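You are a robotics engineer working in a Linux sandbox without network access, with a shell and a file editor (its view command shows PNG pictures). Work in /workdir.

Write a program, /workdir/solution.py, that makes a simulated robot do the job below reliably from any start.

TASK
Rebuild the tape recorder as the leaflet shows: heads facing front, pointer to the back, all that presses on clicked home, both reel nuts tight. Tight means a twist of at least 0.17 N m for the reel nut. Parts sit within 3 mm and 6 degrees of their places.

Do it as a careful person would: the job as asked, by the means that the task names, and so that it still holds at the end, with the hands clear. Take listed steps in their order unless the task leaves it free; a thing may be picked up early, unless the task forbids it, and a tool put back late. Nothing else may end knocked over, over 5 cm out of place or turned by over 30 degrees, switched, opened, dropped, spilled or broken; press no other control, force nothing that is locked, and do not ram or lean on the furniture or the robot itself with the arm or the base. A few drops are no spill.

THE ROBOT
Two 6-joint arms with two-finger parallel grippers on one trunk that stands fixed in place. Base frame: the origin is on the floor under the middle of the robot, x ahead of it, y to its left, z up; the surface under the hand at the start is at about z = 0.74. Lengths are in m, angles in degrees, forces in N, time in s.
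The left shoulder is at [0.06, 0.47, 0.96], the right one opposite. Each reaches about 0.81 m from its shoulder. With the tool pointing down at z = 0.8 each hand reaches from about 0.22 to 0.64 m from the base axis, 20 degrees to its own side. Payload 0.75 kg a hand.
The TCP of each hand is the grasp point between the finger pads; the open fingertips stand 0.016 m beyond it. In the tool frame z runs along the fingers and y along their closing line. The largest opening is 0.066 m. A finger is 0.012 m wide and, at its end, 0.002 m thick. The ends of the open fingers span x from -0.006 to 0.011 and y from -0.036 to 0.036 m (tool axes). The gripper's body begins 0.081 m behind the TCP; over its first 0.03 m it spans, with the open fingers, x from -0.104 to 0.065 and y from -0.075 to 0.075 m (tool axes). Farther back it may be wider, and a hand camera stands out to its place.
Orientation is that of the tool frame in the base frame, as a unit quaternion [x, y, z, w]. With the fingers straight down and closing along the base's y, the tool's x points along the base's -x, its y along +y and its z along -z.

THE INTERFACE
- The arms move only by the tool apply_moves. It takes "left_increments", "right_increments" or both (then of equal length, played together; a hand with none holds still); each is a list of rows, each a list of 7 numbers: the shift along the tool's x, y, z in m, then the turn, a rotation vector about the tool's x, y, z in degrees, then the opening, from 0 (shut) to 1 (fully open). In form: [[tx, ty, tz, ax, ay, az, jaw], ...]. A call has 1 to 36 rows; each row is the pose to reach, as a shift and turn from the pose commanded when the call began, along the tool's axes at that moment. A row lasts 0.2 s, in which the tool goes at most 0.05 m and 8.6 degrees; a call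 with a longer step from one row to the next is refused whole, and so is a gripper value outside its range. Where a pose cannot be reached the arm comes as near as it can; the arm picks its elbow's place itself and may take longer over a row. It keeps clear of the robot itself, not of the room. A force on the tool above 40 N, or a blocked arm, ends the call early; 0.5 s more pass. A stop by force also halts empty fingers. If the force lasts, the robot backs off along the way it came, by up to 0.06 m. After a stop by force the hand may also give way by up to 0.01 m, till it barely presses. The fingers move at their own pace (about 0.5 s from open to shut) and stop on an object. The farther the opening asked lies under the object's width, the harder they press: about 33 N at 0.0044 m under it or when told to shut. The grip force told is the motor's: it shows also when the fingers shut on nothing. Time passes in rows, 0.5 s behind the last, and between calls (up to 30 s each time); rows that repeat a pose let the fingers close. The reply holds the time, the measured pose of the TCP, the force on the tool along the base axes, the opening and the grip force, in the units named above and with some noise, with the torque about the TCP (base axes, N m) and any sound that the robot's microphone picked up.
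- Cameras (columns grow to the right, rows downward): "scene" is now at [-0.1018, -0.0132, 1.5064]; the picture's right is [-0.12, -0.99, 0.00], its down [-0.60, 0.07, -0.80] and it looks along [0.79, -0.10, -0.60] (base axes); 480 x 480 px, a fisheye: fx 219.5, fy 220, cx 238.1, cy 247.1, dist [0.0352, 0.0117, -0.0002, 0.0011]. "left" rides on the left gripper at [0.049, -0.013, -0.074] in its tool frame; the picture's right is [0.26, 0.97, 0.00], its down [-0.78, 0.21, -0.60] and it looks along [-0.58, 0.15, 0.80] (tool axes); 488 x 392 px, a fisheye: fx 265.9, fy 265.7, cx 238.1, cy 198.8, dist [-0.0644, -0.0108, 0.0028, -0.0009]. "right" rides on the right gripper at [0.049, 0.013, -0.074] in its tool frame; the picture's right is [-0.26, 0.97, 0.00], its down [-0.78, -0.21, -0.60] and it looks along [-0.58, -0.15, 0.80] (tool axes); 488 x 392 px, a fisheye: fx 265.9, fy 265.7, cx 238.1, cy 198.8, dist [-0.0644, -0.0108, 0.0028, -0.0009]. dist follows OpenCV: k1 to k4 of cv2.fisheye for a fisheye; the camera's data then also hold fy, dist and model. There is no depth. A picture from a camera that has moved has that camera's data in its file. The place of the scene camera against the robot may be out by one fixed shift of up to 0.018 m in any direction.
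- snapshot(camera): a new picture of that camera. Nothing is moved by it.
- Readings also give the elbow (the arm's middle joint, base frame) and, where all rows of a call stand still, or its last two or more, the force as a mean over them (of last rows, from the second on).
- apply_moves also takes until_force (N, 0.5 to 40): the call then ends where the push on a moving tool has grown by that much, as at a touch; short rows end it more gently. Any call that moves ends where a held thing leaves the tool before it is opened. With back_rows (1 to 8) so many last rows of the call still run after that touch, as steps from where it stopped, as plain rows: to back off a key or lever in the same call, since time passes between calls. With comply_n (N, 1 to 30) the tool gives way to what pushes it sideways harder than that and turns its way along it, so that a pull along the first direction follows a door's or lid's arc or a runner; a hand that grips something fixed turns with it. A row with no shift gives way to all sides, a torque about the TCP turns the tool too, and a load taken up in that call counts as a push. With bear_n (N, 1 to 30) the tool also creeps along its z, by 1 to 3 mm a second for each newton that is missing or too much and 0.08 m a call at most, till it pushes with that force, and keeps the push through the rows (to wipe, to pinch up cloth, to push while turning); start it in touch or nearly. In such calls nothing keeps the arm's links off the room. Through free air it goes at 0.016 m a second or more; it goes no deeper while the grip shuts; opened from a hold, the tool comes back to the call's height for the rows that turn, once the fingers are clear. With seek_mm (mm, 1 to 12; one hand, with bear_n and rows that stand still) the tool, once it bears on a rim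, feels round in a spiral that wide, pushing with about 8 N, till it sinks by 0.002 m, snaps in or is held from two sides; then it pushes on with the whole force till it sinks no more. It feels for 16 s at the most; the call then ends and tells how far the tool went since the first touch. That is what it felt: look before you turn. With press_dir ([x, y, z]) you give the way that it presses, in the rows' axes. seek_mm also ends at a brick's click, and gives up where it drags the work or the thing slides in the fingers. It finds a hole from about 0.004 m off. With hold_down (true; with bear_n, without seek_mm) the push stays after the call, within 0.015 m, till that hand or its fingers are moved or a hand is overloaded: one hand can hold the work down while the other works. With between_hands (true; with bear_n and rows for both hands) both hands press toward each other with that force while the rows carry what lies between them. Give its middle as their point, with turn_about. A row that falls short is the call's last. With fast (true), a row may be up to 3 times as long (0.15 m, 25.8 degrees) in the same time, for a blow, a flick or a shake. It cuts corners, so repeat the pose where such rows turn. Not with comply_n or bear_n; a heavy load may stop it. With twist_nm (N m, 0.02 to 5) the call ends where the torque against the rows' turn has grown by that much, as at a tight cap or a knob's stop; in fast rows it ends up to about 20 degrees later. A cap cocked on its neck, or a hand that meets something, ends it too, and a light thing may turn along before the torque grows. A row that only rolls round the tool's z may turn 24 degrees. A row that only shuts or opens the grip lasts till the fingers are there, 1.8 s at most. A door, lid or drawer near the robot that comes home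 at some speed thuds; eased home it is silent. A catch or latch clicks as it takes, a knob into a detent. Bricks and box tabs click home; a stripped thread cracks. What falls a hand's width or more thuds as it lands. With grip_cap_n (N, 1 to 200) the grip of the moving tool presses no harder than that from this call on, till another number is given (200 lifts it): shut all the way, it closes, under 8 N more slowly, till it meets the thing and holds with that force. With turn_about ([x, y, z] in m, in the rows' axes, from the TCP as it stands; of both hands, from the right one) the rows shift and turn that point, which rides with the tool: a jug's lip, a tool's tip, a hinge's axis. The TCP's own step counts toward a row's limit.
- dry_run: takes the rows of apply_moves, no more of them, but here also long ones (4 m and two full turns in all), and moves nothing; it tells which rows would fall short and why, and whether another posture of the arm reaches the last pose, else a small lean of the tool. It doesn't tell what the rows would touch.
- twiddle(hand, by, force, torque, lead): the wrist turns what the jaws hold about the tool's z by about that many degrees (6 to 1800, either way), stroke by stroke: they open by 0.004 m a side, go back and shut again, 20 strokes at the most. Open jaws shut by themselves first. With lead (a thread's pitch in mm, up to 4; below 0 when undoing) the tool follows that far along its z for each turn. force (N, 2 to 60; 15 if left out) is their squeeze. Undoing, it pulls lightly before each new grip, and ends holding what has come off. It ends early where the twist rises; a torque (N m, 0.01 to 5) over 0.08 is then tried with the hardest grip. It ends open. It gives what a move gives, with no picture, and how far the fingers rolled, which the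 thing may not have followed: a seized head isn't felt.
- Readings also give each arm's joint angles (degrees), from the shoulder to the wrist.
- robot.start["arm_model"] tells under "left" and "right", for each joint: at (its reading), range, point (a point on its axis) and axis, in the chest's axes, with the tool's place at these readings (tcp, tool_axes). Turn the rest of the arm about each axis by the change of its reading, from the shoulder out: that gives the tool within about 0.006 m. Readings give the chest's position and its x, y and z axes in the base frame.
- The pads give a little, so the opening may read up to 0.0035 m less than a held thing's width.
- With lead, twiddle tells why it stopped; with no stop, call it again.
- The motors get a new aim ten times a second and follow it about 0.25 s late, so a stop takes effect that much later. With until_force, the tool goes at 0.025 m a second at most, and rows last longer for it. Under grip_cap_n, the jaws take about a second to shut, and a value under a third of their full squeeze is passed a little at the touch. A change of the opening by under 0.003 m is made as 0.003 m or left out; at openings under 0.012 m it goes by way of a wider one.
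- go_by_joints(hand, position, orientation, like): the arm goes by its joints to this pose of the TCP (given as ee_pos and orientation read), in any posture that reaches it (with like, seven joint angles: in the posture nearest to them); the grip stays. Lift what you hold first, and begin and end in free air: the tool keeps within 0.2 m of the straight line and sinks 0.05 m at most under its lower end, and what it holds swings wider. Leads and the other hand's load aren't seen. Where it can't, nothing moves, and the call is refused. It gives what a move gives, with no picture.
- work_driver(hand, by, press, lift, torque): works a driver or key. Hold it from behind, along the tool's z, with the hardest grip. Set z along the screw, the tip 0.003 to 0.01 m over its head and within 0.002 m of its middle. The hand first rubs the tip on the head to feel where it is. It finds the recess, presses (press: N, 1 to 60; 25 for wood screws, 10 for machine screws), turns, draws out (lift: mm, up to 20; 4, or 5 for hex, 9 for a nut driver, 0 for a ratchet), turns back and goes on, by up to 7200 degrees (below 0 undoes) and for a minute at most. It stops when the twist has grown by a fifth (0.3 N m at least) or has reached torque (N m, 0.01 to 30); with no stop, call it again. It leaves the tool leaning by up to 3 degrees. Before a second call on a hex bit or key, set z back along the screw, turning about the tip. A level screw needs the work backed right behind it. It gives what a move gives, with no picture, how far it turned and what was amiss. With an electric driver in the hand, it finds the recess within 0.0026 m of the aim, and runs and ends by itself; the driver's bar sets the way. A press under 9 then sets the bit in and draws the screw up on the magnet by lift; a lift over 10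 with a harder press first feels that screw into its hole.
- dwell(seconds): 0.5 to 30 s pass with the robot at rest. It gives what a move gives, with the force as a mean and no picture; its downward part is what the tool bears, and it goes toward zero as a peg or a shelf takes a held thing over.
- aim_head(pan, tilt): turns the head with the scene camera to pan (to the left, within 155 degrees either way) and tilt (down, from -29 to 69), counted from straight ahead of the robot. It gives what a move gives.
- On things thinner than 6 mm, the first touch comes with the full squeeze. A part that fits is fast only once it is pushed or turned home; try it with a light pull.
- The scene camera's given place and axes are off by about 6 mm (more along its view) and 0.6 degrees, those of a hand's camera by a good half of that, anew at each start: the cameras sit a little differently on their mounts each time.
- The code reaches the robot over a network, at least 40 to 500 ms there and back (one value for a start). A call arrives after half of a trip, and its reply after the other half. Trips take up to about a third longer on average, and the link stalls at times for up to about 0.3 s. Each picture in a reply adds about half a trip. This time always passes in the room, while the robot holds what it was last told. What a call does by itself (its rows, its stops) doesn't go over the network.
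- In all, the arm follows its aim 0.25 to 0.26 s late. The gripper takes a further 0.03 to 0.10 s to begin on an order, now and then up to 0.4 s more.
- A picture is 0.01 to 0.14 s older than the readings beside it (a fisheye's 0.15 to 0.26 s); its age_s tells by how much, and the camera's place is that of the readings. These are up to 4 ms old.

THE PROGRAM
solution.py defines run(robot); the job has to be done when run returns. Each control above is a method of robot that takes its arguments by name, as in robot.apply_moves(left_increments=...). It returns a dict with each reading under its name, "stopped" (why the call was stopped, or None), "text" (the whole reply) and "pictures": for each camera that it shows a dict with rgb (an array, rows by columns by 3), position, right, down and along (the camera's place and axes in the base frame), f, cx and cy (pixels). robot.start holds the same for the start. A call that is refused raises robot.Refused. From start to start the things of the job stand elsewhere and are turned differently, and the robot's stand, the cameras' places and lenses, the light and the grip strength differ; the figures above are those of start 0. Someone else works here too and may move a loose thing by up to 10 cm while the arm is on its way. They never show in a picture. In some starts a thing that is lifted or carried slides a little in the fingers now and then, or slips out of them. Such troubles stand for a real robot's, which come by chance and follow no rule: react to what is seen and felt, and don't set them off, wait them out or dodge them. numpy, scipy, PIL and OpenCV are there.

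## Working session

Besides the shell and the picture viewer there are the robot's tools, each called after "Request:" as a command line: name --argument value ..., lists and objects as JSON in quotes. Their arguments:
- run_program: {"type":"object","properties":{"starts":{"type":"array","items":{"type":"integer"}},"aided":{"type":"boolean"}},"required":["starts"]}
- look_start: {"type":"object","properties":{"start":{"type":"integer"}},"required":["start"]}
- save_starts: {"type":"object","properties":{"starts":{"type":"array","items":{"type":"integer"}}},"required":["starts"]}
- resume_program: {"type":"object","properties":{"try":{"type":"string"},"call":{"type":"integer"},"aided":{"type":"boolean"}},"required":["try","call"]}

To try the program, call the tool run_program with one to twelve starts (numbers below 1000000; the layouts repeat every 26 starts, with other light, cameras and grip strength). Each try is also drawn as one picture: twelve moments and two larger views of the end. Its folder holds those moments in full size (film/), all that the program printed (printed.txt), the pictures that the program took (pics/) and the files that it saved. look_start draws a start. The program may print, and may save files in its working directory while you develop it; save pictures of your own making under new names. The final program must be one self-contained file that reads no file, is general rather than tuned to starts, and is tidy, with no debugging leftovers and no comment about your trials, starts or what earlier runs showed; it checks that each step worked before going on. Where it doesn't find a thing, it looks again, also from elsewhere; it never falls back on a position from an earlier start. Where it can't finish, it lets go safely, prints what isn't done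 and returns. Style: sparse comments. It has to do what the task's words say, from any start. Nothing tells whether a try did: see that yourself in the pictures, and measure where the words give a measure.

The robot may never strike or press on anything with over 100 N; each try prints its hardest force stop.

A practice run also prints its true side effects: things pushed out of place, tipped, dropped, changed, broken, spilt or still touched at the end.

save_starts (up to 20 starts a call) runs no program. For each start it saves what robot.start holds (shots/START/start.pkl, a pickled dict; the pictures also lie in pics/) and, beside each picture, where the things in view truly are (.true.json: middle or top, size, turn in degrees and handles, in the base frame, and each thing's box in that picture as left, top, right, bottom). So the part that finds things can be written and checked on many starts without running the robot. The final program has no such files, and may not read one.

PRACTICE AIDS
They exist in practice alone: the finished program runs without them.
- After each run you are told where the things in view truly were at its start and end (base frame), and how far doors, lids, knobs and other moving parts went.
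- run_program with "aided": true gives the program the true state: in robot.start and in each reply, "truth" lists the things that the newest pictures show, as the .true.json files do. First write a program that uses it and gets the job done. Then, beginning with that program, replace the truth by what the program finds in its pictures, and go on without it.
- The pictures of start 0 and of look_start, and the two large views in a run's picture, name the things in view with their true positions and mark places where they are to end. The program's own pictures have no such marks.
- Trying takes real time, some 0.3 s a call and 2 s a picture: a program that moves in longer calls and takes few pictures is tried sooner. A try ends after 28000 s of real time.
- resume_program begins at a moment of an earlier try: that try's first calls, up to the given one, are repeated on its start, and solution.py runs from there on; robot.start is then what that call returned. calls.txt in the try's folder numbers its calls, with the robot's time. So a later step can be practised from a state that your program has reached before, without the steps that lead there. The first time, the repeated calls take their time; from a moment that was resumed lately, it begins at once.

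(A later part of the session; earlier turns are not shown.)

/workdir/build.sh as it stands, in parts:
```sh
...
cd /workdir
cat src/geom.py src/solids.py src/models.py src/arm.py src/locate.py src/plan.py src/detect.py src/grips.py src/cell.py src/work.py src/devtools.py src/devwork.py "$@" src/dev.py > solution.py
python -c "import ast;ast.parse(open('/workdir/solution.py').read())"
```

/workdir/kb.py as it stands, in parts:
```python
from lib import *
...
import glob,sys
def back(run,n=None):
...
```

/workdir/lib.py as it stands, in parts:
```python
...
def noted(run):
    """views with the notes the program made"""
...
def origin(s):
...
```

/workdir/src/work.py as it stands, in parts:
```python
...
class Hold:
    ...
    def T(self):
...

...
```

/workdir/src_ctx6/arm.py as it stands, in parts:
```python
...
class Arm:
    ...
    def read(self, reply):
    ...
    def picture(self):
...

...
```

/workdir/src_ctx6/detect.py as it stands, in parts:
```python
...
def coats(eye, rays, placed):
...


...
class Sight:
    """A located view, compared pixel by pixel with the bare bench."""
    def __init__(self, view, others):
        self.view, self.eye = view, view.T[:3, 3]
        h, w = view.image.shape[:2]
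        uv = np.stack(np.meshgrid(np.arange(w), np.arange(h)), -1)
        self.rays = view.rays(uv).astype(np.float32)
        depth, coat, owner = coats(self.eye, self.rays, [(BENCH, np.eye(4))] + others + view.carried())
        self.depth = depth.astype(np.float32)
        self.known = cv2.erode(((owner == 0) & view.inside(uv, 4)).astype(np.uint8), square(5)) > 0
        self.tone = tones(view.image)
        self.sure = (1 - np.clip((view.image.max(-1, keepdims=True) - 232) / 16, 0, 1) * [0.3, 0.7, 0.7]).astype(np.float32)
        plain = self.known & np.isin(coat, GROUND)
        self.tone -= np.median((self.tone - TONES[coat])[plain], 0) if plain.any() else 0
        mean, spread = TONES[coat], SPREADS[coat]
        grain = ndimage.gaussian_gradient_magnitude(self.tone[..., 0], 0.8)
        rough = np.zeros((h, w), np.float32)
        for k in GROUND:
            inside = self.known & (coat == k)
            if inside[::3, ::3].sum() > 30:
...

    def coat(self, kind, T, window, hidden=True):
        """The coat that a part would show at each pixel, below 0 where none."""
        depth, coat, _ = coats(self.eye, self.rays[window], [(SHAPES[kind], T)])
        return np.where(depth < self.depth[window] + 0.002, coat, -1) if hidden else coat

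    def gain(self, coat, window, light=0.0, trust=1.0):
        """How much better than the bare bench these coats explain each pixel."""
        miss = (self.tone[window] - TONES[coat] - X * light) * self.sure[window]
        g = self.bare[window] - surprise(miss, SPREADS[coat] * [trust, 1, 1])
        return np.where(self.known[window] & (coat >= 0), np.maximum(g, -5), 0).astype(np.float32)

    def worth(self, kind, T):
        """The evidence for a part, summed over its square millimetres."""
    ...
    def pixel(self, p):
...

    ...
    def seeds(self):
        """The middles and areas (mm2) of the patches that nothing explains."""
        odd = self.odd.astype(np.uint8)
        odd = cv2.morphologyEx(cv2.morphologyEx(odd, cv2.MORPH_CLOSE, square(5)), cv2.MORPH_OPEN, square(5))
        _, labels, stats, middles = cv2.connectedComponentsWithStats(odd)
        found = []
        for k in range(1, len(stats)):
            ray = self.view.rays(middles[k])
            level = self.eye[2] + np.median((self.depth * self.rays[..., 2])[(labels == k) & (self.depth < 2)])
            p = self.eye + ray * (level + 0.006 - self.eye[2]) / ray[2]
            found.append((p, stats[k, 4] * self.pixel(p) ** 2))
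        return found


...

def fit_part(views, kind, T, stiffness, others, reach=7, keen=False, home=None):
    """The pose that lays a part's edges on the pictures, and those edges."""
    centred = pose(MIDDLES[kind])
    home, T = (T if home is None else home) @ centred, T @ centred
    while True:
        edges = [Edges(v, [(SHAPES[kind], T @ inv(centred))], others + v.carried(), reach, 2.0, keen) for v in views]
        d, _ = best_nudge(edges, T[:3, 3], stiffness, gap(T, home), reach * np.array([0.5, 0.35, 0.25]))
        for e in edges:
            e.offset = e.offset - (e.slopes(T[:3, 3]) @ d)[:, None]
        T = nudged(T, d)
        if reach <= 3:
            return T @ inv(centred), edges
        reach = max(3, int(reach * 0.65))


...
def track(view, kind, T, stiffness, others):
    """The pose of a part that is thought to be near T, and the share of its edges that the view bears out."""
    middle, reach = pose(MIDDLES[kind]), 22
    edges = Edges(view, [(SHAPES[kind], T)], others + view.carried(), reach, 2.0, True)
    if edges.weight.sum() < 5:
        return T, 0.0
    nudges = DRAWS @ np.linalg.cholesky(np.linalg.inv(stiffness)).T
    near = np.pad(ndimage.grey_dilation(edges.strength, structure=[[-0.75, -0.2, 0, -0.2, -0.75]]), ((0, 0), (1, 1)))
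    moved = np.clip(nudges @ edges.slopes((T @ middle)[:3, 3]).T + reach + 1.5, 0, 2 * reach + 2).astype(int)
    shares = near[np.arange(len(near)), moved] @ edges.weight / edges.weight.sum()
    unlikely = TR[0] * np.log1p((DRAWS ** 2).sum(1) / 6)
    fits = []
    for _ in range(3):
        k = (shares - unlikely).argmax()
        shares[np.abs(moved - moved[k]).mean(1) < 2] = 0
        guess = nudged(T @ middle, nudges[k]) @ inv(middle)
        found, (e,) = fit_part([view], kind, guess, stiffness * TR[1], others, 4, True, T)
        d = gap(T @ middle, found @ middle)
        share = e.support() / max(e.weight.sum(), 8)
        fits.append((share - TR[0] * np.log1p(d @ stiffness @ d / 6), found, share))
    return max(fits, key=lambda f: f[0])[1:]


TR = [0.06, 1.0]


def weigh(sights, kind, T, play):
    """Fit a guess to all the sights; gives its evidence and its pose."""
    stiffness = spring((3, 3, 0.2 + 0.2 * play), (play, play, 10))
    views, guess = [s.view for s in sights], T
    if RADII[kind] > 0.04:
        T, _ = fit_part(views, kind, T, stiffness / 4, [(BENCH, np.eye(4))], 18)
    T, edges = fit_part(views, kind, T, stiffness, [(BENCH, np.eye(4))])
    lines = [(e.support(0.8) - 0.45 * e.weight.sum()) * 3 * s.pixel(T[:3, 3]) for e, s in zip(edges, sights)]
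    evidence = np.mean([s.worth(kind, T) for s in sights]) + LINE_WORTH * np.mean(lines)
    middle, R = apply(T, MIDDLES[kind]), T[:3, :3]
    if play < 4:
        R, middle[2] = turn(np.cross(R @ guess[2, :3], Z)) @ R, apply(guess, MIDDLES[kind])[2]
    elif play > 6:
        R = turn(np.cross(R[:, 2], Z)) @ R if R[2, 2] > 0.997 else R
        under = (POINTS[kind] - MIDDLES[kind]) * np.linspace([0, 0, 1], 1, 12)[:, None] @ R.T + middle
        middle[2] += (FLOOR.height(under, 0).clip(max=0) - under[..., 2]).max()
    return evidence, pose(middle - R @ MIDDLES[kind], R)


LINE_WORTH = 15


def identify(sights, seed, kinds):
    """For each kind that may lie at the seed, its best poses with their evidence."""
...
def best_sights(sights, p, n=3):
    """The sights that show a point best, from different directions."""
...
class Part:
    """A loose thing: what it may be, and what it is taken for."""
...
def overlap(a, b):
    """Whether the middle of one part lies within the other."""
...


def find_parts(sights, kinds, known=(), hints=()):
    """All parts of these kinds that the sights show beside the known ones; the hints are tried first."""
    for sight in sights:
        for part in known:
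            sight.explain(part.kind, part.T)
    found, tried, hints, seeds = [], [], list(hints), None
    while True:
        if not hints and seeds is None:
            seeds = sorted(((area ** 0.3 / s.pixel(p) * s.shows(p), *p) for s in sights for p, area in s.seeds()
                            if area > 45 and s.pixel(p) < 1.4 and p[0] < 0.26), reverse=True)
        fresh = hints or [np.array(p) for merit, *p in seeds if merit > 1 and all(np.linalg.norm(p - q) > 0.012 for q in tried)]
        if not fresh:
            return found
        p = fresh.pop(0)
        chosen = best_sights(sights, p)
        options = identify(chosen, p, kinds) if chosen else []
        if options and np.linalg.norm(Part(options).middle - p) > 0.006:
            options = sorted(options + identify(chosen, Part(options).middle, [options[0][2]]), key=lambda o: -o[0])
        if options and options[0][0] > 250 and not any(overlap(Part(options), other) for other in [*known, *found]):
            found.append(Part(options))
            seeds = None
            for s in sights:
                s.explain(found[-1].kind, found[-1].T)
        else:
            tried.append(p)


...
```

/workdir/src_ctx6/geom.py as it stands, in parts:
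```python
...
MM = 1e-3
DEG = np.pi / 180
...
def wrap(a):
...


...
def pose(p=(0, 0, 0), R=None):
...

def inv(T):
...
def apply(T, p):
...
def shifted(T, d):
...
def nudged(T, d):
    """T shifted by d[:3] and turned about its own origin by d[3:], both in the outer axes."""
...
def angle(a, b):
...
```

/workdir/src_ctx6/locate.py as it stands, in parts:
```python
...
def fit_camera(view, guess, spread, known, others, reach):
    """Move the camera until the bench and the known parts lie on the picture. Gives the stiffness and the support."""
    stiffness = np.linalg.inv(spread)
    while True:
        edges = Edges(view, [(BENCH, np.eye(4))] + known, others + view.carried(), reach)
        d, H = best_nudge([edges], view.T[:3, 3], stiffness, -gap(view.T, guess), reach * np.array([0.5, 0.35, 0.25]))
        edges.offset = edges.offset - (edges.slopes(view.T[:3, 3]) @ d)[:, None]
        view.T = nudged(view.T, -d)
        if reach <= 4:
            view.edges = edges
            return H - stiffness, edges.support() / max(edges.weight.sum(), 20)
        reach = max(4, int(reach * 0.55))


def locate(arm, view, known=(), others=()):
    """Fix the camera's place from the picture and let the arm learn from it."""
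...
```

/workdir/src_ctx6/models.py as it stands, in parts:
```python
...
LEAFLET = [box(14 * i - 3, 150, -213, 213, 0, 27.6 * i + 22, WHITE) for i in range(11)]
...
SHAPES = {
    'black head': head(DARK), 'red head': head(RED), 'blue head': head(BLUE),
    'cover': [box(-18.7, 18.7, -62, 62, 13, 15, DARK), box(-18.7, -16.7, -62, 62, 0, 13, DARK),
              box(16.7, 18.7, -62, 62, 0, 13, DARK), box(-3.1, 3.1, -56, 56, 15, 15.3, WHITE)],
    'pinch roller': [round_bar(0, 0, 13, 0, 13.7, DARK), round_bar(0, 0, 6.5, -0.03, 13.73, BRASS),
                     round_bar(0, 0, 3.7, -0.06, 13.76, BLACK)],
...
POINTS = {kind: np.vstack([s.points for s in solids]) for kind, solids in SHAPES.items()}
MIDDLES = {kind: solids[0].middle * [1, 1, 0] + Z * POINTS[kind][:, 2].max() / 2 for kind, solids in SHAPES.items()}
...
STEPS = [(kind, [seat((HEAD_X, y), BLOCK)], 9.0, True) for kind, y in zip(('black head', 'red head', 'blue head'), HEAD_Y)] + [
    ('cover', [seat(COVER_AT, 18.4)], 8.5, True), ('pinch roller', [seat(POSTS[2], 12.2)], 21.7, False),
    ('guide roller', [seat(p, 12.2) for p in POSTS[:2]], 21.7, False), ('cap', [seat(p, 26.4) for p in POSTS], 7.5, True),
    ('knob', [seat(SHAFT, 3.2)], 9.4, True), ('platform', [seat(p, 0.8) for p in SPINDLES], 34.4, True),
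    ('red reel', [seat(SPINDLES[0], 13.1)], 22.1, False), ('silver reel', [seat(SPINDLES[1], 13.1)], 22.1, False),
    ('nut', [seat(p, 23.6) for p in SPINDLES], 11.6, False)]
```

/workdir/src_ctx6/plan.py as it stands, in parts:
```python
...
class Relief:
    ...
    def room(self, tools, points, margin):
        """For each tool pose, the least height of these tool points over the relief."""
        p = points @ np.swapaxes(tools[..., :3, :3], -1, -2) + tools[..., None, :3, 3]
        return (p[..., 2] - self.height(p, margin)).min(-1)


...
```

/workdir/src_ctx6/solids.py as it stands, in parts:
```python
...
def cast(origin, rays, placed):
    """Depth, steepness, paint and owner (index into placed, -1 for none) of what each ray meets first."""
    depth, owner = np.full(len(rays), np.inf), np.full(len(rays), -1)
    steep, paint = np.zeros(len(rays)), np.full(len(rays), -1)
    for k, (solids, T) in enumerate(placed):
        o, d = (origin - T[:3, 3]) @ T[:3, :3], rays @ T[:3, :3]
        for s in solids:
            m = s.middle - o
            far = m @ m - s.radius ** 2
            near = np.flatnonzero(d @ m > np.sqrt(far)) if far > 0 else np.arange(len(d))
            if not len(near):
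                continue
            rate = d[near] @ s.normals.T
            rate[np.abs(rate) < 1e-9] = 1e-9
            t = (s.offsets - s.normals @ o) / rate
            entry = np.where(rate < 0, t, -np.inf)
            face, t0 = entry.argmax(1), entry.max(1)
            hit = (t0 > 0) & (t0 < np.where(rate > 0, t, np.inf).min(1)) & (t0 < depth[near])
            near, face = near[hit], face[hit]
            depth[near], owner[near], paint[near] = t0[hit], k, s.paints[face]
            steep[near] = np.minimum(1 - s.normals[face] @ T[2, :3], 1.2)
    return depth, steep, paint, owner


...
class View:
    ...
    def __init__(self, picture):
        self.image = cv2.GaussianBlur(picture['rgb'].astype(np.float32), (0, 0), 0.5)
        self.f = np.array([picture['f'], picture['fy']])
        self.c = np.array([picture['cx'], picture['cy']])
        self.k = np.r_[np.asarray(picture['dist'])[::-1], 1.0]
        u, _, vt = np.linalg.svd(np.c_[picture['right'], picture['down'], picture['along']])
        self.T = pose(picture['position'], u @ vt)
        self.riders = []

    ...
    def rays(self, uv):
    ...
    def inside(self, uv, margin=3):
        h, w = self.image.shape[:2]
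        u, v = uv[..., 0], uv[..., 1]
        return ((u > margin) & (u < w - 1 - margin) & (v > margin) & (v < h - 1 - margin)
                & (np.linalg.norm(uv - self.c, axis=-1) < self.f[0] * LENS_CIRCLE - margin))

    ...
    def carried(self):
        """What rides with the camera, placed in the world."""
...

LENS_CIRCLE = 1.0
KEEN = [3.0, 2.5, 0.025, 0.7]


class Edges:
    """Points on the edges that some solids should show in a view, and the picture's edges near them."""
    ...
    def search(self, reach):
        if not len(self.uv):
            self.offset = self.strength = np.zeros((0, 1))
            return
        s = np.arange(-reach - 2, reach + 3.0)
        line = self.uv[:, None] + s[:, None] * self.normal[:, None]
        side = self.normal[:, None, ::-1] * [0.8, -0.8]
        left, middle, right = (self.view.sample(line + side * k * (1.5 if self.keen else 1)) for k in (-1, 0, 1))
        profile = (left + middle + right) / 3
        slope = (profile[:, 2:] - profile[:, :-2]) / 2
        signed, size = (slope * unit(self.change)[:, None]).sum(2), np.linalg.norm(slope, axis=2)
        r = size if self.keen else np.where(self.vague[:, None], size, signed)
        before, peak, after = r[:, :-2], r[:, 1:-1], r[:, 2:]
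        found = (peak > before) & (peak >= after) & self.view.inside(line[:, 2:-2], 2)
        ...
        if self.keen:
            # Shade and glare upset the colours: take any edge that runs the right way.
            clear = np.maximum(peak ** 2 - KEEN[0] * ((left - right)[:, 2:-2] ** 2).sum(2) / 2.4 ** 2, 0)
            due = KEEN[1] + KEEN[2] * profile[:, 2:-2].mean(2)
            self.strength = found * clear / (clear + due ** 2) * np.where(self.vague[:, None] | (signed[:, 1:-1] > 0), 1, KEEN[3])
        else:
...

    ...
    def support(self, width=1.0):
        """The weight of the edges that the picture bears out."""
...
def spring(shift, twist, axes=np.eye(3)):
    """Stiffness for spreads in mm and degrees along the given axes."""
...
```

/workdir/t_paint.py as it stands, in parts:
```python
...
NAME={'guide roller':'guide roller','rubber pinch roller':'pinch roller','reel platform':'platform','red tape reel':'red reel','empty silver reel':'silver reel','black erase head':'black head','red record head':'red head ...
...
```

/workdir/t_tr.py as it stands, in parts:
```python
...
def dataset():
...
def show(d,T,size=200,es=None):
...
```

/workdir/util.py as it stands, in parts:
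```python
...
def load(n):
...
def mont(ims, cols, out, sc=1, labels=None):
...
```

View /workdir/v/a.png

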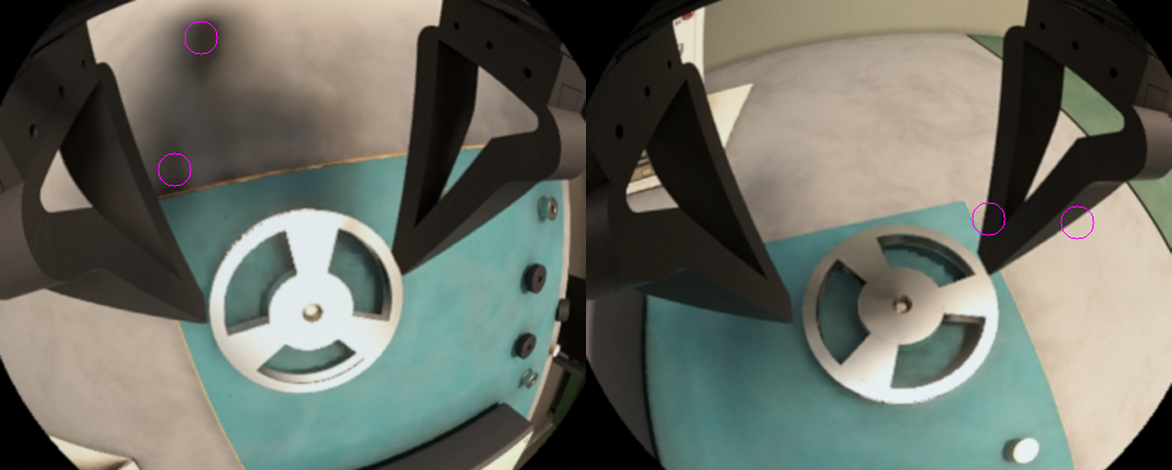

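```bash
cd /workdir && python - <<'E'
p='src/solids.py'; s=open(p).read()
s=s.replace('''    depth, owner = np.full(len(rays), np.inf), np.full(len(rays), -1)
    steep, paint''','''    if len(rays) > 25000:
        return tuple(map(np.concatenate, zip(*[cast(origin, half, placed) for half in np.array_split(rays, 2)])))
    depth, owner = np.full(len(rays), np.inf), np.full(len(rays), -1)
    steep, paint''')
s=s.replace("LENS_CIRCLE = 1.0\nKEEN = [3.0, 2.5, 0.025, 0.7]\n\n\n","")
s=s.replace("self.f[0] * LENS_CIRCLE - margin","self.f[0] - margin")
s=s.replace("KEEN[0] * ((left - right)[:, 2:-2] ** 2).sum(2) / 2.4 ** 2","0.52 * ((left - right)[:, 2:-2] ** 2).sum(2)")
s=s.replace("KEEN[1] + KEEN[2] *","2.5 + 0.025 *").replace("KEEN[3]","0.7")
s=s.replace('''        self.image = cv2.GaussianBlur(picture['rgb'].astype(np.float32), (0, 0), 0.5)
''','''        self.image = cv2.GaussianBlur(picture['rgb'].astype(np.float32), (0, 0), 0.5)
''')
open(p,'w').write(s)

p='src/plan.py'; s=open(p).read()
s=s.replace('''        p = points @ np.swapaxes''','''        if tools.ndim == 3 and len(tools) > 200:
            return np.concatenate([self.room(half, points, margin) for half in np.array_split(tools, 2)])
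        p = points @ np.swapaxes''')
open(p,'w').write(s)

p='src/locate.py'; s=open(p).read()
s=s.replace("            view.edges = edges\n","")
open(p,'w').write(s)

p='src/detect.py'; s=open(p).read()
s=s.replace("TR[0]","0.06").replace("stiffness * TR[1]","stiffness").replace("TR = [0.06, 1.0]\n\n\n","")
s=s.replace("self.rays = view.rays(uv).astype(np.float32)\n        depth, coat, owner = coats(self.eye, self.rays,","rays = view.rays(uv).astype(np.float32)\n        depth, coat, owner = coats(self.eye, rays,")
s=s.replace("self.depth = depth.astype(np.float32)\n","self.depth, self.drop = depth.astype(np.float32), (depth * rays[..., 2]).astype(np.float16)\n")
s=s.replace("self.sure = (1 - np.clip((view.image.max(-1, keepdims=True) - 232) / 16, 0, 1) * [0.3, 0.7, 0.7]).astype(np.float32)","self.glare = np.clip((view.image.max(-1, keepdims=True) - 232) / 16, 0, 1).astype(np.float16)")
s=s.replace("* self.sure[window]","* (1 - self.glare[window] * np.float32([0.3, 0.7, 0.7]))")
s=s.replace("self.rays[window]","self.rays(window)")
s=s.replace("np.median((self.depth * self.rays[..., 2])[(labels == k) & (self.depth < 2)])","float(np.median(self.drop[(labels == k) & (self.depth < 2)]))")
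s=s.replace('''    def coat(self, kind''','''    def rays(self, window):
        rows, columns = (np.arange(n)[s] for n, s in zip(self.depth.shape, window))
        return self.view.rays(np.stack(np.meshgrid(columns, rows), -1))

    def coat(self, kind''')
open(p,'w').write(s)
E
grep -n "edges\b" src/cell.py src/devwork.py | head; cat rsv.sh; ls t_*.py; cat t_sv.py 2>/dev/null | head -40
```

```text
export OMP_NUM_THREADS=1 OPENBLAS_NUM_THREADS=1; rm -f v/a0.png v/a11.png; (python t_sv.py 0 1 2 3 6 8 > /tmp/o1 2>&1 &  python t_sv.py 11 12 13 14 17 19 > /tmp/o2 2>&1; wait); cat /tmp/o1 /tmp/o2
python -c "
from util import *
L=[cv2.imread(f)[...,::-1] for f in ('v/a0.png','v/a11.png') if glob.glob(f)]
cv2.imwrite('v/a.png',np.vstack(L)[...,::-1])"
t_body.py
t_cam.py
t_far.py
t_id.py
t_kp.py
t_kp2.py
t_lay.py
t_leaf.py
t_loc.py
t_loc2.py
t_near.py
t_p2.py
t_paint.py
t_plan.py
t_sv.py
t_tr.py
t_tr2.py
t_v.py
from t_id import *
LEAF=pickle.load(open('leaf.pkl','rb'))
WANT=list(HEADS)+['cover','pinch roller','knob']+list(REELS)+['guide roller','platform','nut']*2+['cap']*3
ims=[];lab=[]
for s in map(int,sys.argv[1:]):
    A=noted((9,s))[:16]; V=[v for v in A if v.info['support']>.5]; O=origin(s)
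    tr=[]
    for v in A:
        for t in v.truth:
            if t['name'] in NAME and not any(u['name']==t['name'] and np.linalg.norm(np.array(u['centre'])-t['centre'])<.01 for u in tr): tr.append(t)
    t0=time.time(); S=[Sight(v,[(LEAFLET,LEAF[s])]) for v in V]; t1=time.time()
    P=find_parts(S,list(SHAPES),hints=[np.array([*p,16])*MM for p in STANDS+SLOTS]); C=sort_out(P,WANT)
    print('start',s,'truth',len(tr),'found',len(P),'kept',len(C),'%.0f+%.0fs'%(t1-t0,time.time()-t1))
    used=set()
    for p in P:
        loc=apply(p.T,(POINTS[p.kind].min(0)+POINTS[p.kind].max(0))/2)
        i=min(range(len(tr)),key=lambda i:np.linalg.norm(np.array(tr[i]['centre'])-O-loc)); t=tr[i]; e=(loc-np.array(t['centre'])+O)/MM
        tilt=angle(p.T[:3,2],Z)/DEG; ok=NAME[t['name']]==p.kind and abs(tilt-t['tilt'])<10 and np.abs(e).max()<3.5
        if t['tilt']<10 and p.kind in SPINS:
            span=SPINS[p.kind][1]; dy=(turn_vector(p.T[:3,:3])[2]/DEG-t['yaw']-(210 if p.kind=='red reel' else 90)+span/2)%span-span/2; ok&=abs(dy)<8
        else: dy=0
        if np.abs(e).max()<12: used.add(i)
        if not ok or p not in C:
            print('   ','kept' if p in C else 'DROP',p.kind,'t%d'%tilt,(loc/MM).round(),'is',NAME[t['name']],t['tilt'],e.round(1),'dy %d'%dy,[(k[:5],int(w)) for w,_,k in p.options[:3]])
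            for b in best_sights(S,p.middle,2): ims.append(outline(b.view,p.kind,p.T,p.middle,max(.024,RADII[p.kind]*1.3))); lab.append('%d %s'%(s,p.kind))
    for i,t in enumerate(tr):
        if i not in used:
            p=np.array(t['centre'])-O; print('    MISSED',t['name'],(p/MM).round(),t['tilt'],[round(b.shows(p),1) for b in best_sights(S,p)])
            for b in best_sights(S,p,2): ims.append(crop(b.view,p,.03,128)[0]); lab.append('%d miss'%s)
if ims: mont(ims,12,'v/a%s.png'%sys.argv[1],1,lab)
```

```bash
cd /workdir && python - <<'E'
p='src/detect.py'; s=open(p).read()
a=s.index("        chosen = best_sights(sights, p)\n        options = identify"); b=s.index("        if options and options[0][0] > 250")
s=s[:a]+"        options = examine(best_sights(sights, p), p, kinds)\n"+s[b:]
s=s.replace('''def find_parts(''','''def examine(sights, p, kinds):
    """Identify what lies at p, and again from its middle if that is elsewhere."""
    options, seeds = [], []
    while sights and len(seeds) < 3 and all(np.linalg.norm(p - seed) > 0.005 for seed in seeds):
        seeds.append(p)
        options = sorted(options + identify(sights, p, kinds), key=lambda o: -o[0])
        p = Part(options).middle if options and options[0][0] > 0 else p
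    return [o for o in options if overlap(Part(options), Part([o]))]


def find_parts(''')
s=s.replace("    return evidence, pose(middle - R @ MIDDLES[kind], R)\n","    STAT[evidence] = [(e.support(0.8), e.weight.sum(), s.worth(kind, T), s.pixel(T[:3, 3])) for e, s in zip(edges, sights)]  #D\n    return evidence, pose(middle - R @ MIDDLES[kind], R)\n")
s=s.replace("LINE_WORTH = 15","LINE_WORTH = 15\nSTAT = {}  #D")
open(p,'w').write(s)
E
sed -n 1,25p t_id.py | cut -c1-220
cat > t_st.py <<'E'
from t_id import *
out=[]
for st in map(int,sys.argv[2:]):
    A=noted((10,st)); O=origin(st); t0=time.time(); hist=[]
    i=16; done=0
    def truth_at(i):
        tr=[]
        for v in A[max(0,i-1):i+3][::-1]:
            for t in v.truth:
                if t['name'] in NAME and not any(u['name']==t['name'] and np.linalg.norm(np.array(u['centre'])-t['centre'])<.01 for u in tr): tr.append(t)
        return tr
    while i<len(A)-1 and done<9:
        a,b=A[i],A[i+1]
        if a.label or b.label or min(a.info['support'],b.info['support'])<.5 or A[i-1].label=='' and i>16 and (i<2 or A[i-2].label==''): i+=1; continue
        tr=[t for v in (a,b) for t in v.truth if t['name'] in NAME]
        fitted=[(SHAPES[k],T) for k,T in a.info['parts'] if any(k==kk and np.linalg.norm(T[:3,3]-S[:3,3])<.002 for kk,SS,_,_ in STEPS for S in SS)]
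        S=[Sight(v,[(LEAFLET,v.info['leaflet'])]+fitted) for v in (a,b)]
        for p in find_parts(S,list(SHAPES)):
            loc=apply(p.T,(POINTS[p.kind].min(0)+POINTS[p.kind].max(0))/2)
            t=min(tr,key=lambda t:np.linalg.norm(np.array(t['centre'])-O-loc)); e=(loc-np.array(t['centre'])+O)/MM
            old=[k for k,T in a.info['parts'] if np.linalg.norm(apply(T,MIDDLES[k])-p.middle)<.008]
            out.append(dict(st=st,n=a.n,kind=p.kind,ev=p.evidence,lead=p.lead,loc=loc/MM,tilt=p.tilt/DEG,true=NAME[t['name']],ttilt=t['tilt'],e=e,old=old,stat=STAT[p.evidence],T=p.T))
        i+=2; done+=1
    print(st,done,len(out),time.time()-t0,flush=True)
pickle.dump(out,open(sys.argv[1],'wb'))
E
export OMP_NUM_THREADS=1 OPENBLAS_NUM_THREADS=1; (timeout 570 python t_st.py st1.pkl 2 11 26 28 52 & timeout 570 python t_st.py st2.pkl 13 37 38 54 55; wait)
```

```text
from t_paint import NAME
from lib import *
import sys
LB=[([box(235, 400, -230, 230, TABLE, 320, WHITE, trust=0)],np.eye(4))]
def groups(s):
    G={}
    for v in noted((9,s)):
        t=v.info.get('thing')
        if t and v.info['support']>.5: G.setdefault((t['name'],tuple(t['centre'])),[]).append(v)
    return G
def outline(v,kind,T,p,r,size=128):
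    im,M=crop(v,p,r,size,gamma=.75); im=im.copy()
    e=Edges(v,[(SHAPES[kind],T)],[],3,1.5)
    for q in e.uv@M[:,:2].T+M[:,2]: cv2.circle(im,(int(q[0]*16),int(q[1]*16)),10,(0,255,0),-1,cv2.LINE_AA,4)
    return im
if __name__=='__main__':
  ims=[];lab=[]; nv=int(sys.argv[1])
  for s in map(int,sys.argv[2:]):
    for (name,c),vs in groups(s).items():
        cand=[t for t in vs[0].truth if t['name']==name]
        if not cand: continue
        t=min(cand,key=lambda t:np.linalg.norm(np.array(t['centre'])-c)); p=np.array(t['centre'])-origin(s)
        t0=time.time(); S=[Sight(v,LB) for v in vs[:nv]]
        sd=[q for q,a in S[0].seeds() if a>25]
        if not sd: print(s,name,'no seed'); continue
13 4 27 109.59403729438782
2 5 35 153.7010269165039
11 7 87 276.94206619262695
37 9 86 321.2196726799011
```

```bash
cd /workdir && sed -i 's/^    print(st,done.*/&; pickle.dump(out,open(sys.argv[1],"wb"))/; s/done<9/done<5/' t_st.py && export OMP_NUM_THREADS=1 OPENBLAS_NUM_THREADS=1; (timeout 575 python t_st.py st1.pkl 26 28 52 > /dev/null 2>&1 & timeout 575 python t_st.py st2.pkl 38 54 55 37 >/dev/null 2>&1; wait); cat > t_st2.py <<'E'
from lib import *
R=pickle.load(open('st1.pkl','rb'))+pickle.load(open('st2.pkl','rb'))
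rows=[]
for r in R:
    real=np.abs(r['e']).max()<9 or bool(r['old'])
    good=(r['true']==r['kind'] and np.abs(r['e']).max()<5) or (np.abs(r['e']).max()>=9 and r['kind'] in r['old'])
    s=np.array(r['stat']); r.update(real=real,good=good,share=s[:,0].sum()/max(s[:,1].sum(),8),n=len(s),px=s[:,3].min(),W=s[:,1].sum())
for k in SHAPES:
    G=[r for r in R if r['kind']==k and r['good']]
    print(k,'GOOD',len(G),' '.join('%d/%.2f/%d/%.1f'%(r['ev'],r['share'],r['n'],r['px']) for r in sorted(G,key=lambda r:r['ev'])[:6]),'minshare',np.sort([r['share'] for r in G])[:4])
    print('    WRONG',' '.join('%d/%.2f/%d/%.1f(%s)'%(r['ev'],r['share'],r['n'],r['px'],r['true'][:5]) for r in R if r['kind']==k and r['real'] and not r['good']))
    print('    FALSE',' '.join('%d/%.2f/%d/%.1f'%(r['ev'],r['share'],r['n'],r['px']) for r in R if r['kind']==k and not r['real']))
E
python t_st2.py | cut -c1-400; grep -h "^real" runs/010_*/printed.txt
```

```text
black head GOOD 4 2145/0.90/1/1.0 2440/0.91/1/1.3 2637/0.82/1/1.0 2779/0.83/1/1.1 minshare [0.82 0.83 0.9  0.91]
    WRONG 
    FALSE 1260/0.44/2/1.0 728/0.51/1/1.4 973/0.71/1/1.1 1423/0.69/1/1.2
red head GOOD 5 1535/0.81/1/1.0 1559/0.87/1/1.1 1662/0.83/1/0.9 1770/0.85/1/1.2 1948/0.89/1/0.9 minshare [0.81 0.83 0.85 0.87]
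    WRONG 
    FALSE 369/0.23/1/1.0 373/0.25/1/1.1
blue head GOOD 1 2127/0.86/1/1.1 minshare [0.86]
    WRONG 
    FALSE 1420/0.83/1/1.2 270/0.40/1/0.9 311/0.52/1/1.1 482/0.32/1/1.0 289/0.38/1/1.1
cover GOOD 4 17708/0.84/2/1.0 19055/0.88/1/1.3 22017/0.91/1/0.8 28021/0.75/1/1.2 minshare [0.75 0.84 0.88 0.91]
    WRONG 
    FALSE 1232/0.78/1/1.9 1872/0.69/1/0.8 1818/0.61/1/0.9 8722/0.61/1/1.2
pinch roller GOOD 9 2004/0.90/1/1.1 2284/0.43/2/0.6 2578/0.60/2/0.6 2606/0.58/2/0.6 2804/0.85/1/1.0 2952/0.90/1/1.0 minshare [0.43 0.58 0.6  0.8 ]
    WRONG 428/0.75/1/1.4(pinch)
    FALSE 
guide roller GOOD 20 260/0.42/2/0.7 450/0.58/1/1.3 971/0.69/1/1.1 983/0.59/1/1.1 1162/0.67/1/1.2 1313/0.60/2/0.6 minshare [0.42 0.44 0.54 0.55]
    WRONG 
    FALSE 718/0.42/2/1.1 405/0.36/2/1.1 657/0.21/1/0.6 527/0.34/1/0.6
cap GOOD 38 452/0.57/2/0.8 603/0.80/2/1.2 818/0.62/1/1.3 868/0.77/1/0.7 926/0.59/1/1.2 939/0.75/2/0.8 minshare [0.52 0.57 0.59 0.59]
    WRONG 296/0.48/1/0.6(nut)
    FALSE 714/0.29/1/0.8 482/0.31/2/0.6 853/0.34/1/0.5 347/0.31/1/0.5 476/0.19/1/0.7 1003/0.18/1/0.6 262/0.09/1/0.6 408/0.34/1/0.6 644/0.37/1/0.6 422/0.47/1/0.7 268/0.48/2/0.6 313/0.62/1/0.7 396/0.47/1/0.5 580/0.05/1/0.4 422/0.21/1/0.4 283/0.44/1/0.9
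knob GOOD 2 2060/0.63/2/0.6 2405/0.64/2/0.7 minshare [0.63 0.64]
    WRONG 1422/0.27/1/1.3(cover)
    FALSE 1385/0.19/2/0.6 352/0.72/1/1.4
platform GOOD 13 856/0.67/1/0.8 989/0.70/1/0.7 6265/0.78/1/0.6 7681/0.59/1/1.3 7891/0.60/2/1.1 9233/0.38/2/0.6 minshare [0.38 0.43 0.52 0.56]
    WRONG 
    FALSE 4451/0.48/1/1.2 3140/0.35/1/0.6 680/0.64/1/1.2 2597/0.18/1/0.7 3502/0.42/1/1.1 4158/0.40/1/1.2 3259/0.40/1/1.1 2893/0.44/1/1.1 2527/0.26/1/1.1 3278/0.44/1/1.4 3108/0.51/1/1.4 1438/0.24/1/0.7 1893/0.25/1/0.7 2647/0.16/1/1.2 3091/0.32/1/1.3 6512/0.36/1/1.4 4130/0.24/1/0.6 1645/0.11/2/0.6 4219/0.36/1/1.0
red reel GOOD 5 9603/0.45/1/1.1 9888/0.41/1/1.1 10264/0.48/2/0.6 12022/0.53/1/1.2 12804/0.55/1/1.2 minshare [0.41 0.45 0.48 0.53]
    WRONG 1583/0.54/1/0.5(platf)
    FALSE 2072/0.54/1/1.2
silver reel GOOD 12 7316/0.54/2/0.9 7662/0.55/2/1.0 9018/0.49/1/1.0 16143/0.58/2/0.9 16664/0.63/1/0.8 16850/0.59/1/1.2 minshare [0.49 0.54 0.55 0.58]
    WRONG 10685/0.54/1/1.2(silve) 3896/0.82/1/0.6(platf)
    FALSE 1265/0.30/1/0.8 2364/0.49/1/1.2 6854/0.57/1/1.2 6482/0.12/1/0.8 1289/0.49/1/1.5
nut GOOD 34 1078/0.73/1/0.9 1720/0.78/2/1.1 1734/0.69/1/0.9 1752/0.71/1/1.3 1813/0.73/1/1.2 1819/0.71/1/1.1 minshare [0.29 0.47 0.51 0.54]
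    WRONG 
    FALSE 348/0.70/1/0.7 1129/0.73/1/1.0 1557/0.06/1/0.6 1981/0.03/1/0.7 300/0.25/1/0.6
real 1755 cpu 106 calls 329
real 2990 cpu 659 calls 517
real 1366 cpu 72 calls 243
real 3178 cpu 749 calls 579
real 2500 cpu 410 calls 560
real 1427 cpu 145 calls 332
real 1274 cpu 113 calls 279
real 1010 cpu 91 calls 179
real 956 cpu 117 calls 198
real 861 cpu 88 calls 179
```

```bash
cd /workdir && cat t_tr.py t_tr2.py ds.py | cut -c1-240
```

```text
from ds import *
def dataset():
    D=pickle.load(open('ds.pkl','rb'))
    for d in D:
        v=View.__new__(View); vars(v).update(d['v']); v.image=v.image.astype(np.float32)
        v.riders=[(s,inv(v.info['mount'])@T) for s,T in fingers(v.info['opening'])]; d['v']=v
        d['sur']=[(BENCH,np.eye(4)),(LEAFLET,v.info['leaflet'])]+[(SHAPES[k],T) for k,T in d['others']]
        if d['true']:
            c=apply(d['T'],centre(d['kind'])); d['off']=d['true'][0]-c
    return [d for d in D if d['true']]
def show(d,T,size=200,es=None):
    v=d['v']; k=d['kind']
    im,M=crop(v,apply(T,MIDDLES[k]),min(RADII[k]*1.5+.004,.07),size,gamma=.7)
    e=es or Edges(v,[(SHAPES[k],T)],d['sur']+v.carried(),3,2.0)
    ok=(e.strength*np.exp(-.5*e.offset**2)).max(1,initial=0)
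    for q,o in zip((e.uv@M[:,:2].T+M[:,2])[::1+(RADII[k]>.02)],ok[::1+(RADII[k]>.02)]): cv2.circle(im,(int(q[0]+.5),int(q[1]+.5)),1,(0,255,0) if o>.4 else (255,0,255),-1)
    return im
if __name__=='__main__':
    D=dataset(); import collections
    print(collections.Counter((d['what']) for d in D))
    R=[]
    for d in D:
        if np.linalg.norm(d['off'])>.008: continue
        T,e=fit_part([d['v']],d['kind'],shifted(d['T'],d['off']),spring(.7,1),d['sur'],5)
        R.append((edge_share(e),d,T))
    R.sort(key=lambda r:r[0])
    print(np.percentile([r[0] for r in R],[0,5,10,25,50,75]))
    mont([show(d,T) for s,d,T in R[:36]],6,'v/a.png',1,['%s %d %d %.2f'%(d['what'],d['run'][1],d['n'],s) for s,d,T in R[:36]])
from t_tr import *
import lib
D=[d for d in dataset() if np.linalg.norm(d['off'])<.008 and not (d['run'][1]==28 and d['n'] in (191,193,208,183)) and not (d['run'][1]==38 and d['n']==183)]
G=lib.track.__globals__
for a in sys.argv[2:]: exec(a,G)
rng=np.random.default_rng(1); R=[]
t0=time.time()
for d in D[int(sys.argv[1])%2::2] if sys.argv[1] in '01' else D:
    v,k=d['v'],d['kind']; T0=shifted(d['T'],d['off']); tool=v.info['tool'][:3,:3]
    spin=.02 if k in ROUND and k!='knob' else 2
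    if d['what']=='held': K=spring((1.5,.2,1.5),(.5,1.2,.7),tool); e=tool@(rng.normal(size=3)*[2,0,2])*MM
    else: K=spring((1.5,1.5,.2),(.2,.2,spin)); e=rng.normal(size=3)*[2,2,0]*MM
    T,s=track(v,k,shifted(T0,e),K,d['sur'])
    err=apply(T,centre(k))-d['true'][0]
    a=rng.uniform(0,6.28); far=np.array([np.cos(a),np.sin(a),0])*(RADII[k]*.8+.02)
    neg=track(v,k,shifted(T0,far),K,d['sur'])[1] if d['what']=='pre' else np.nan
    R.append((d,T,s,err/MM,neg,angle(T[:3,2],T0[:3,2])/DEG))
print('time each',(time.time()-t0)/len(R))
for w in ('held','pre','seat'):
    Q=[r for r in R if r[0]['what']==w]; E=np.array([r[3] for r in Q])
    print(w,'share',np.percentile([r[2] for r in Q],[0,5,25,50]),'xy err',np.percentile(np.linalg.norm(E[:,:2],axis=1),[50,75,90,97,100]),'z',np.percentile(np.abs(E[:,2]),[50,90,100]),'tilt',np.percentile([r[5] for r in Q],[50,90,100]))
print('neg',np.nanpercentile([r[4] for r in R],[50,75,90,100]))
if sys.argv[1]=='a':
    R.sort(key=lambda r:-max(np.linalg.norm(r[3])/2.5,.42/(r[2]+.01)))
    mont([show(d,T,es=Edges(d['v'],[(SHAPES[d['kind']],T)],d['sur']+d['v'].carried(),3,2.0,True)) for d,T,*_ in R[:30]],6,'v/a.png',1,['%s %d %d %.2f %.1f'%(d['what'][0],d['run'][1],d['n'],s,np.linalg.norm(e)) for d,T,s,e,*_ in R[:30]])
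"""dataset of close views (pre-grasp, held, seated) with truth"""
from kb import *
def centre(kind): P=POINTS[kind]; return (P.min(0)+P.max(0))/2
def true_of(v,kind,T,s):
    c=apply(T,centre(kind)); th=[t for t in v.truth or [] if NAMES[kind] in t['name']]
    if not th: return None
    t=min(th,key=lambda t:np.linalg.norm(np.array(t['centre'])-origin(s)-c))
    return np.array(t['centre'])-origin(s),wrap((t['yaw']+90)*DEG),t['tilt']
def collect(runs):
    D=[]
    for run in runs:
        s=run[1]; txt=open(rundir(run)+'/out.txt').read().split('\n')
        role={}
        for i,l in enumerate(txt):
            m=re.match(r'(\d+) look',l)
            if m and i+1<len(txt):
                k=re.match(r'\s+sighted .*\] (.*) at \[',txt[i+1].split(' yaw')[0])
                if k: role[int(m.group(1))]=k.group(1)
        first=None
        for v in noted(run):
            if not v.info['support']: continue
            v.image=v.image.round().clip(0,255).astype(np.uint8); del v.read
            if v.info['held']:
                kind,T=v.info['held']; what='held'
            elif v.n in role:
                kind=role[v.n]; p=apply(v.info['tool'],PAD)-Z*.035
                T=min((T for k,T in v.info['parts'] if k==kind),key=lambda T:np.linalg.norm(T[:3,3]-p)); what='seat' if T[2,3]>.06 and np.abs(T[2,2])>.99 else 'pre'
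            else: continue
            others=[(k,t) for k,t in v.info['parts'] if not(k==kind and (t is T or np.allclose(t,T)))]
            D.append(dict(run=run,n=v.n,what=what,kind=kind,T=T,v=v,true=true_of(v,kind,T,s),others=others))
    return D
if __name__=='__main__':
    D=collect([(10,s) for s in (2,11,13,26,28,37,38,52,54,55)]+[(11,54)])
    for d in D: d['v']=vars(d['v']); d['v']['riders']=None; d['v']['truth']=None
    pickle.dump(D,open('ds.pkl','wb'))
    last=None
    for d in D:
        if d['what']=='held' and d['true']:
            tool=d['v']['info']['tool']; p=apply(inv(tool),d['true'][0])/MM; e=(d['true'][0]-apply(d['T'],centre(d['kind'])))@tool[:3,:3]/MM
            new=last is None or last['what']!='held' or last['run']!=d['run']
            if new: print(); print(d['run'][1],d['n'],d['kind'],'err',e.round(1),'t%.0f'%d['true'][2],end=' | '); p0=p
            else: print((p-p0).round(1)[[0,2]],'t%.0f'%d['true'][2],end=' ')
        last=d
```

```bash
cd /workdir && cat > t_kn.py <<'E'
from t_tr import *
D=[d for d in dataset() if d['kind']=='knob' and d['true'][2]<20 and np.linalg.norm(d['off'])<.008]
rng=np.random.default_rng(0); ims=[];lab=[]
for d in D:
    v=d['v']; tool=v.info['tool'][:3,:3]; out=[]
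    yaw=lambda T: np.arctan2(T[1,0],T[0,0])
    for e in (-7,0,7):
        T0=nudged(shifted(d['T'],d['off']),np.r_[0,0,0,0,0,wrap(d['true'][1]-yaw(d['T']))+e*DEG])
        K=spring((1.5,.2,1.5),(.5,2,.7),tool) if d['what']=='held' else spring((1.5,1.5,.2),(.2,.2,4))
        if d['what']=='held':
            C=np.linalg.inv(K); C[5,5]+=(4*DEG)**2; K=np.linalg.inv(C)
        T,s=track(v,'knob',T0,K,d['sur']); out.append(wrap(yaw(T)-d['true'][1])/DEG)
    print(d['run'][1],d['n'],d['what'],np.round(out,1),'%.2f'%s,'tilt',d['true'][2],'%.0f'%(angle(T[:3,2],Z)/DEG))
    ims.append(show(d,T,200,Edges(v,[(SHAPES['knob'],T)],d['sur']+v.carried(),3,2.0,True))); lab.append('%d %d'%(d['run'][1],d['n']))
mont(ims,6,'v/a.png',1,lab)
E
timeout 200 python t_kn.py
```

```text
26 482 held [-4.5 -3.6  2.3] 0.52 tilt 3 3
28 522 held [0.5 1.6 2.3] 0.56 tilt 1 2
28 533 pre [-0.3  0.5  1. ] 0.54 tilt 0 0
28 539 held [-0.   0.3  0.7] 0.52 tilt 0 2
28 541 held [0.2 0.8 1.4] 0.55 tilt 1 3
28 559 seat [-0.8  0.1  0.9] 0.62 tilt 0 0
37 302 pre [-5.7 -5.  -3.7] 0.59 tilt 0 0
37 310 held [-4.  -3.7 -2.1] 0.53 tilt 0 3
37 312 held [-3.5  4.3  5. ] 0.56 tilt 2 6
37 331 seat [-6.  -4.8 -3.2] 0.58 tilt 0 0
38 253 held [-1.3  2.2  2.6] 0.61 tilt 5 3
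38 265 seat [-4.2 -2.3 -1.4] 0.68 tilt 0 0
38 277 seat [-2.5 -0.8  0.1] 0.69 tilt 0 0
```

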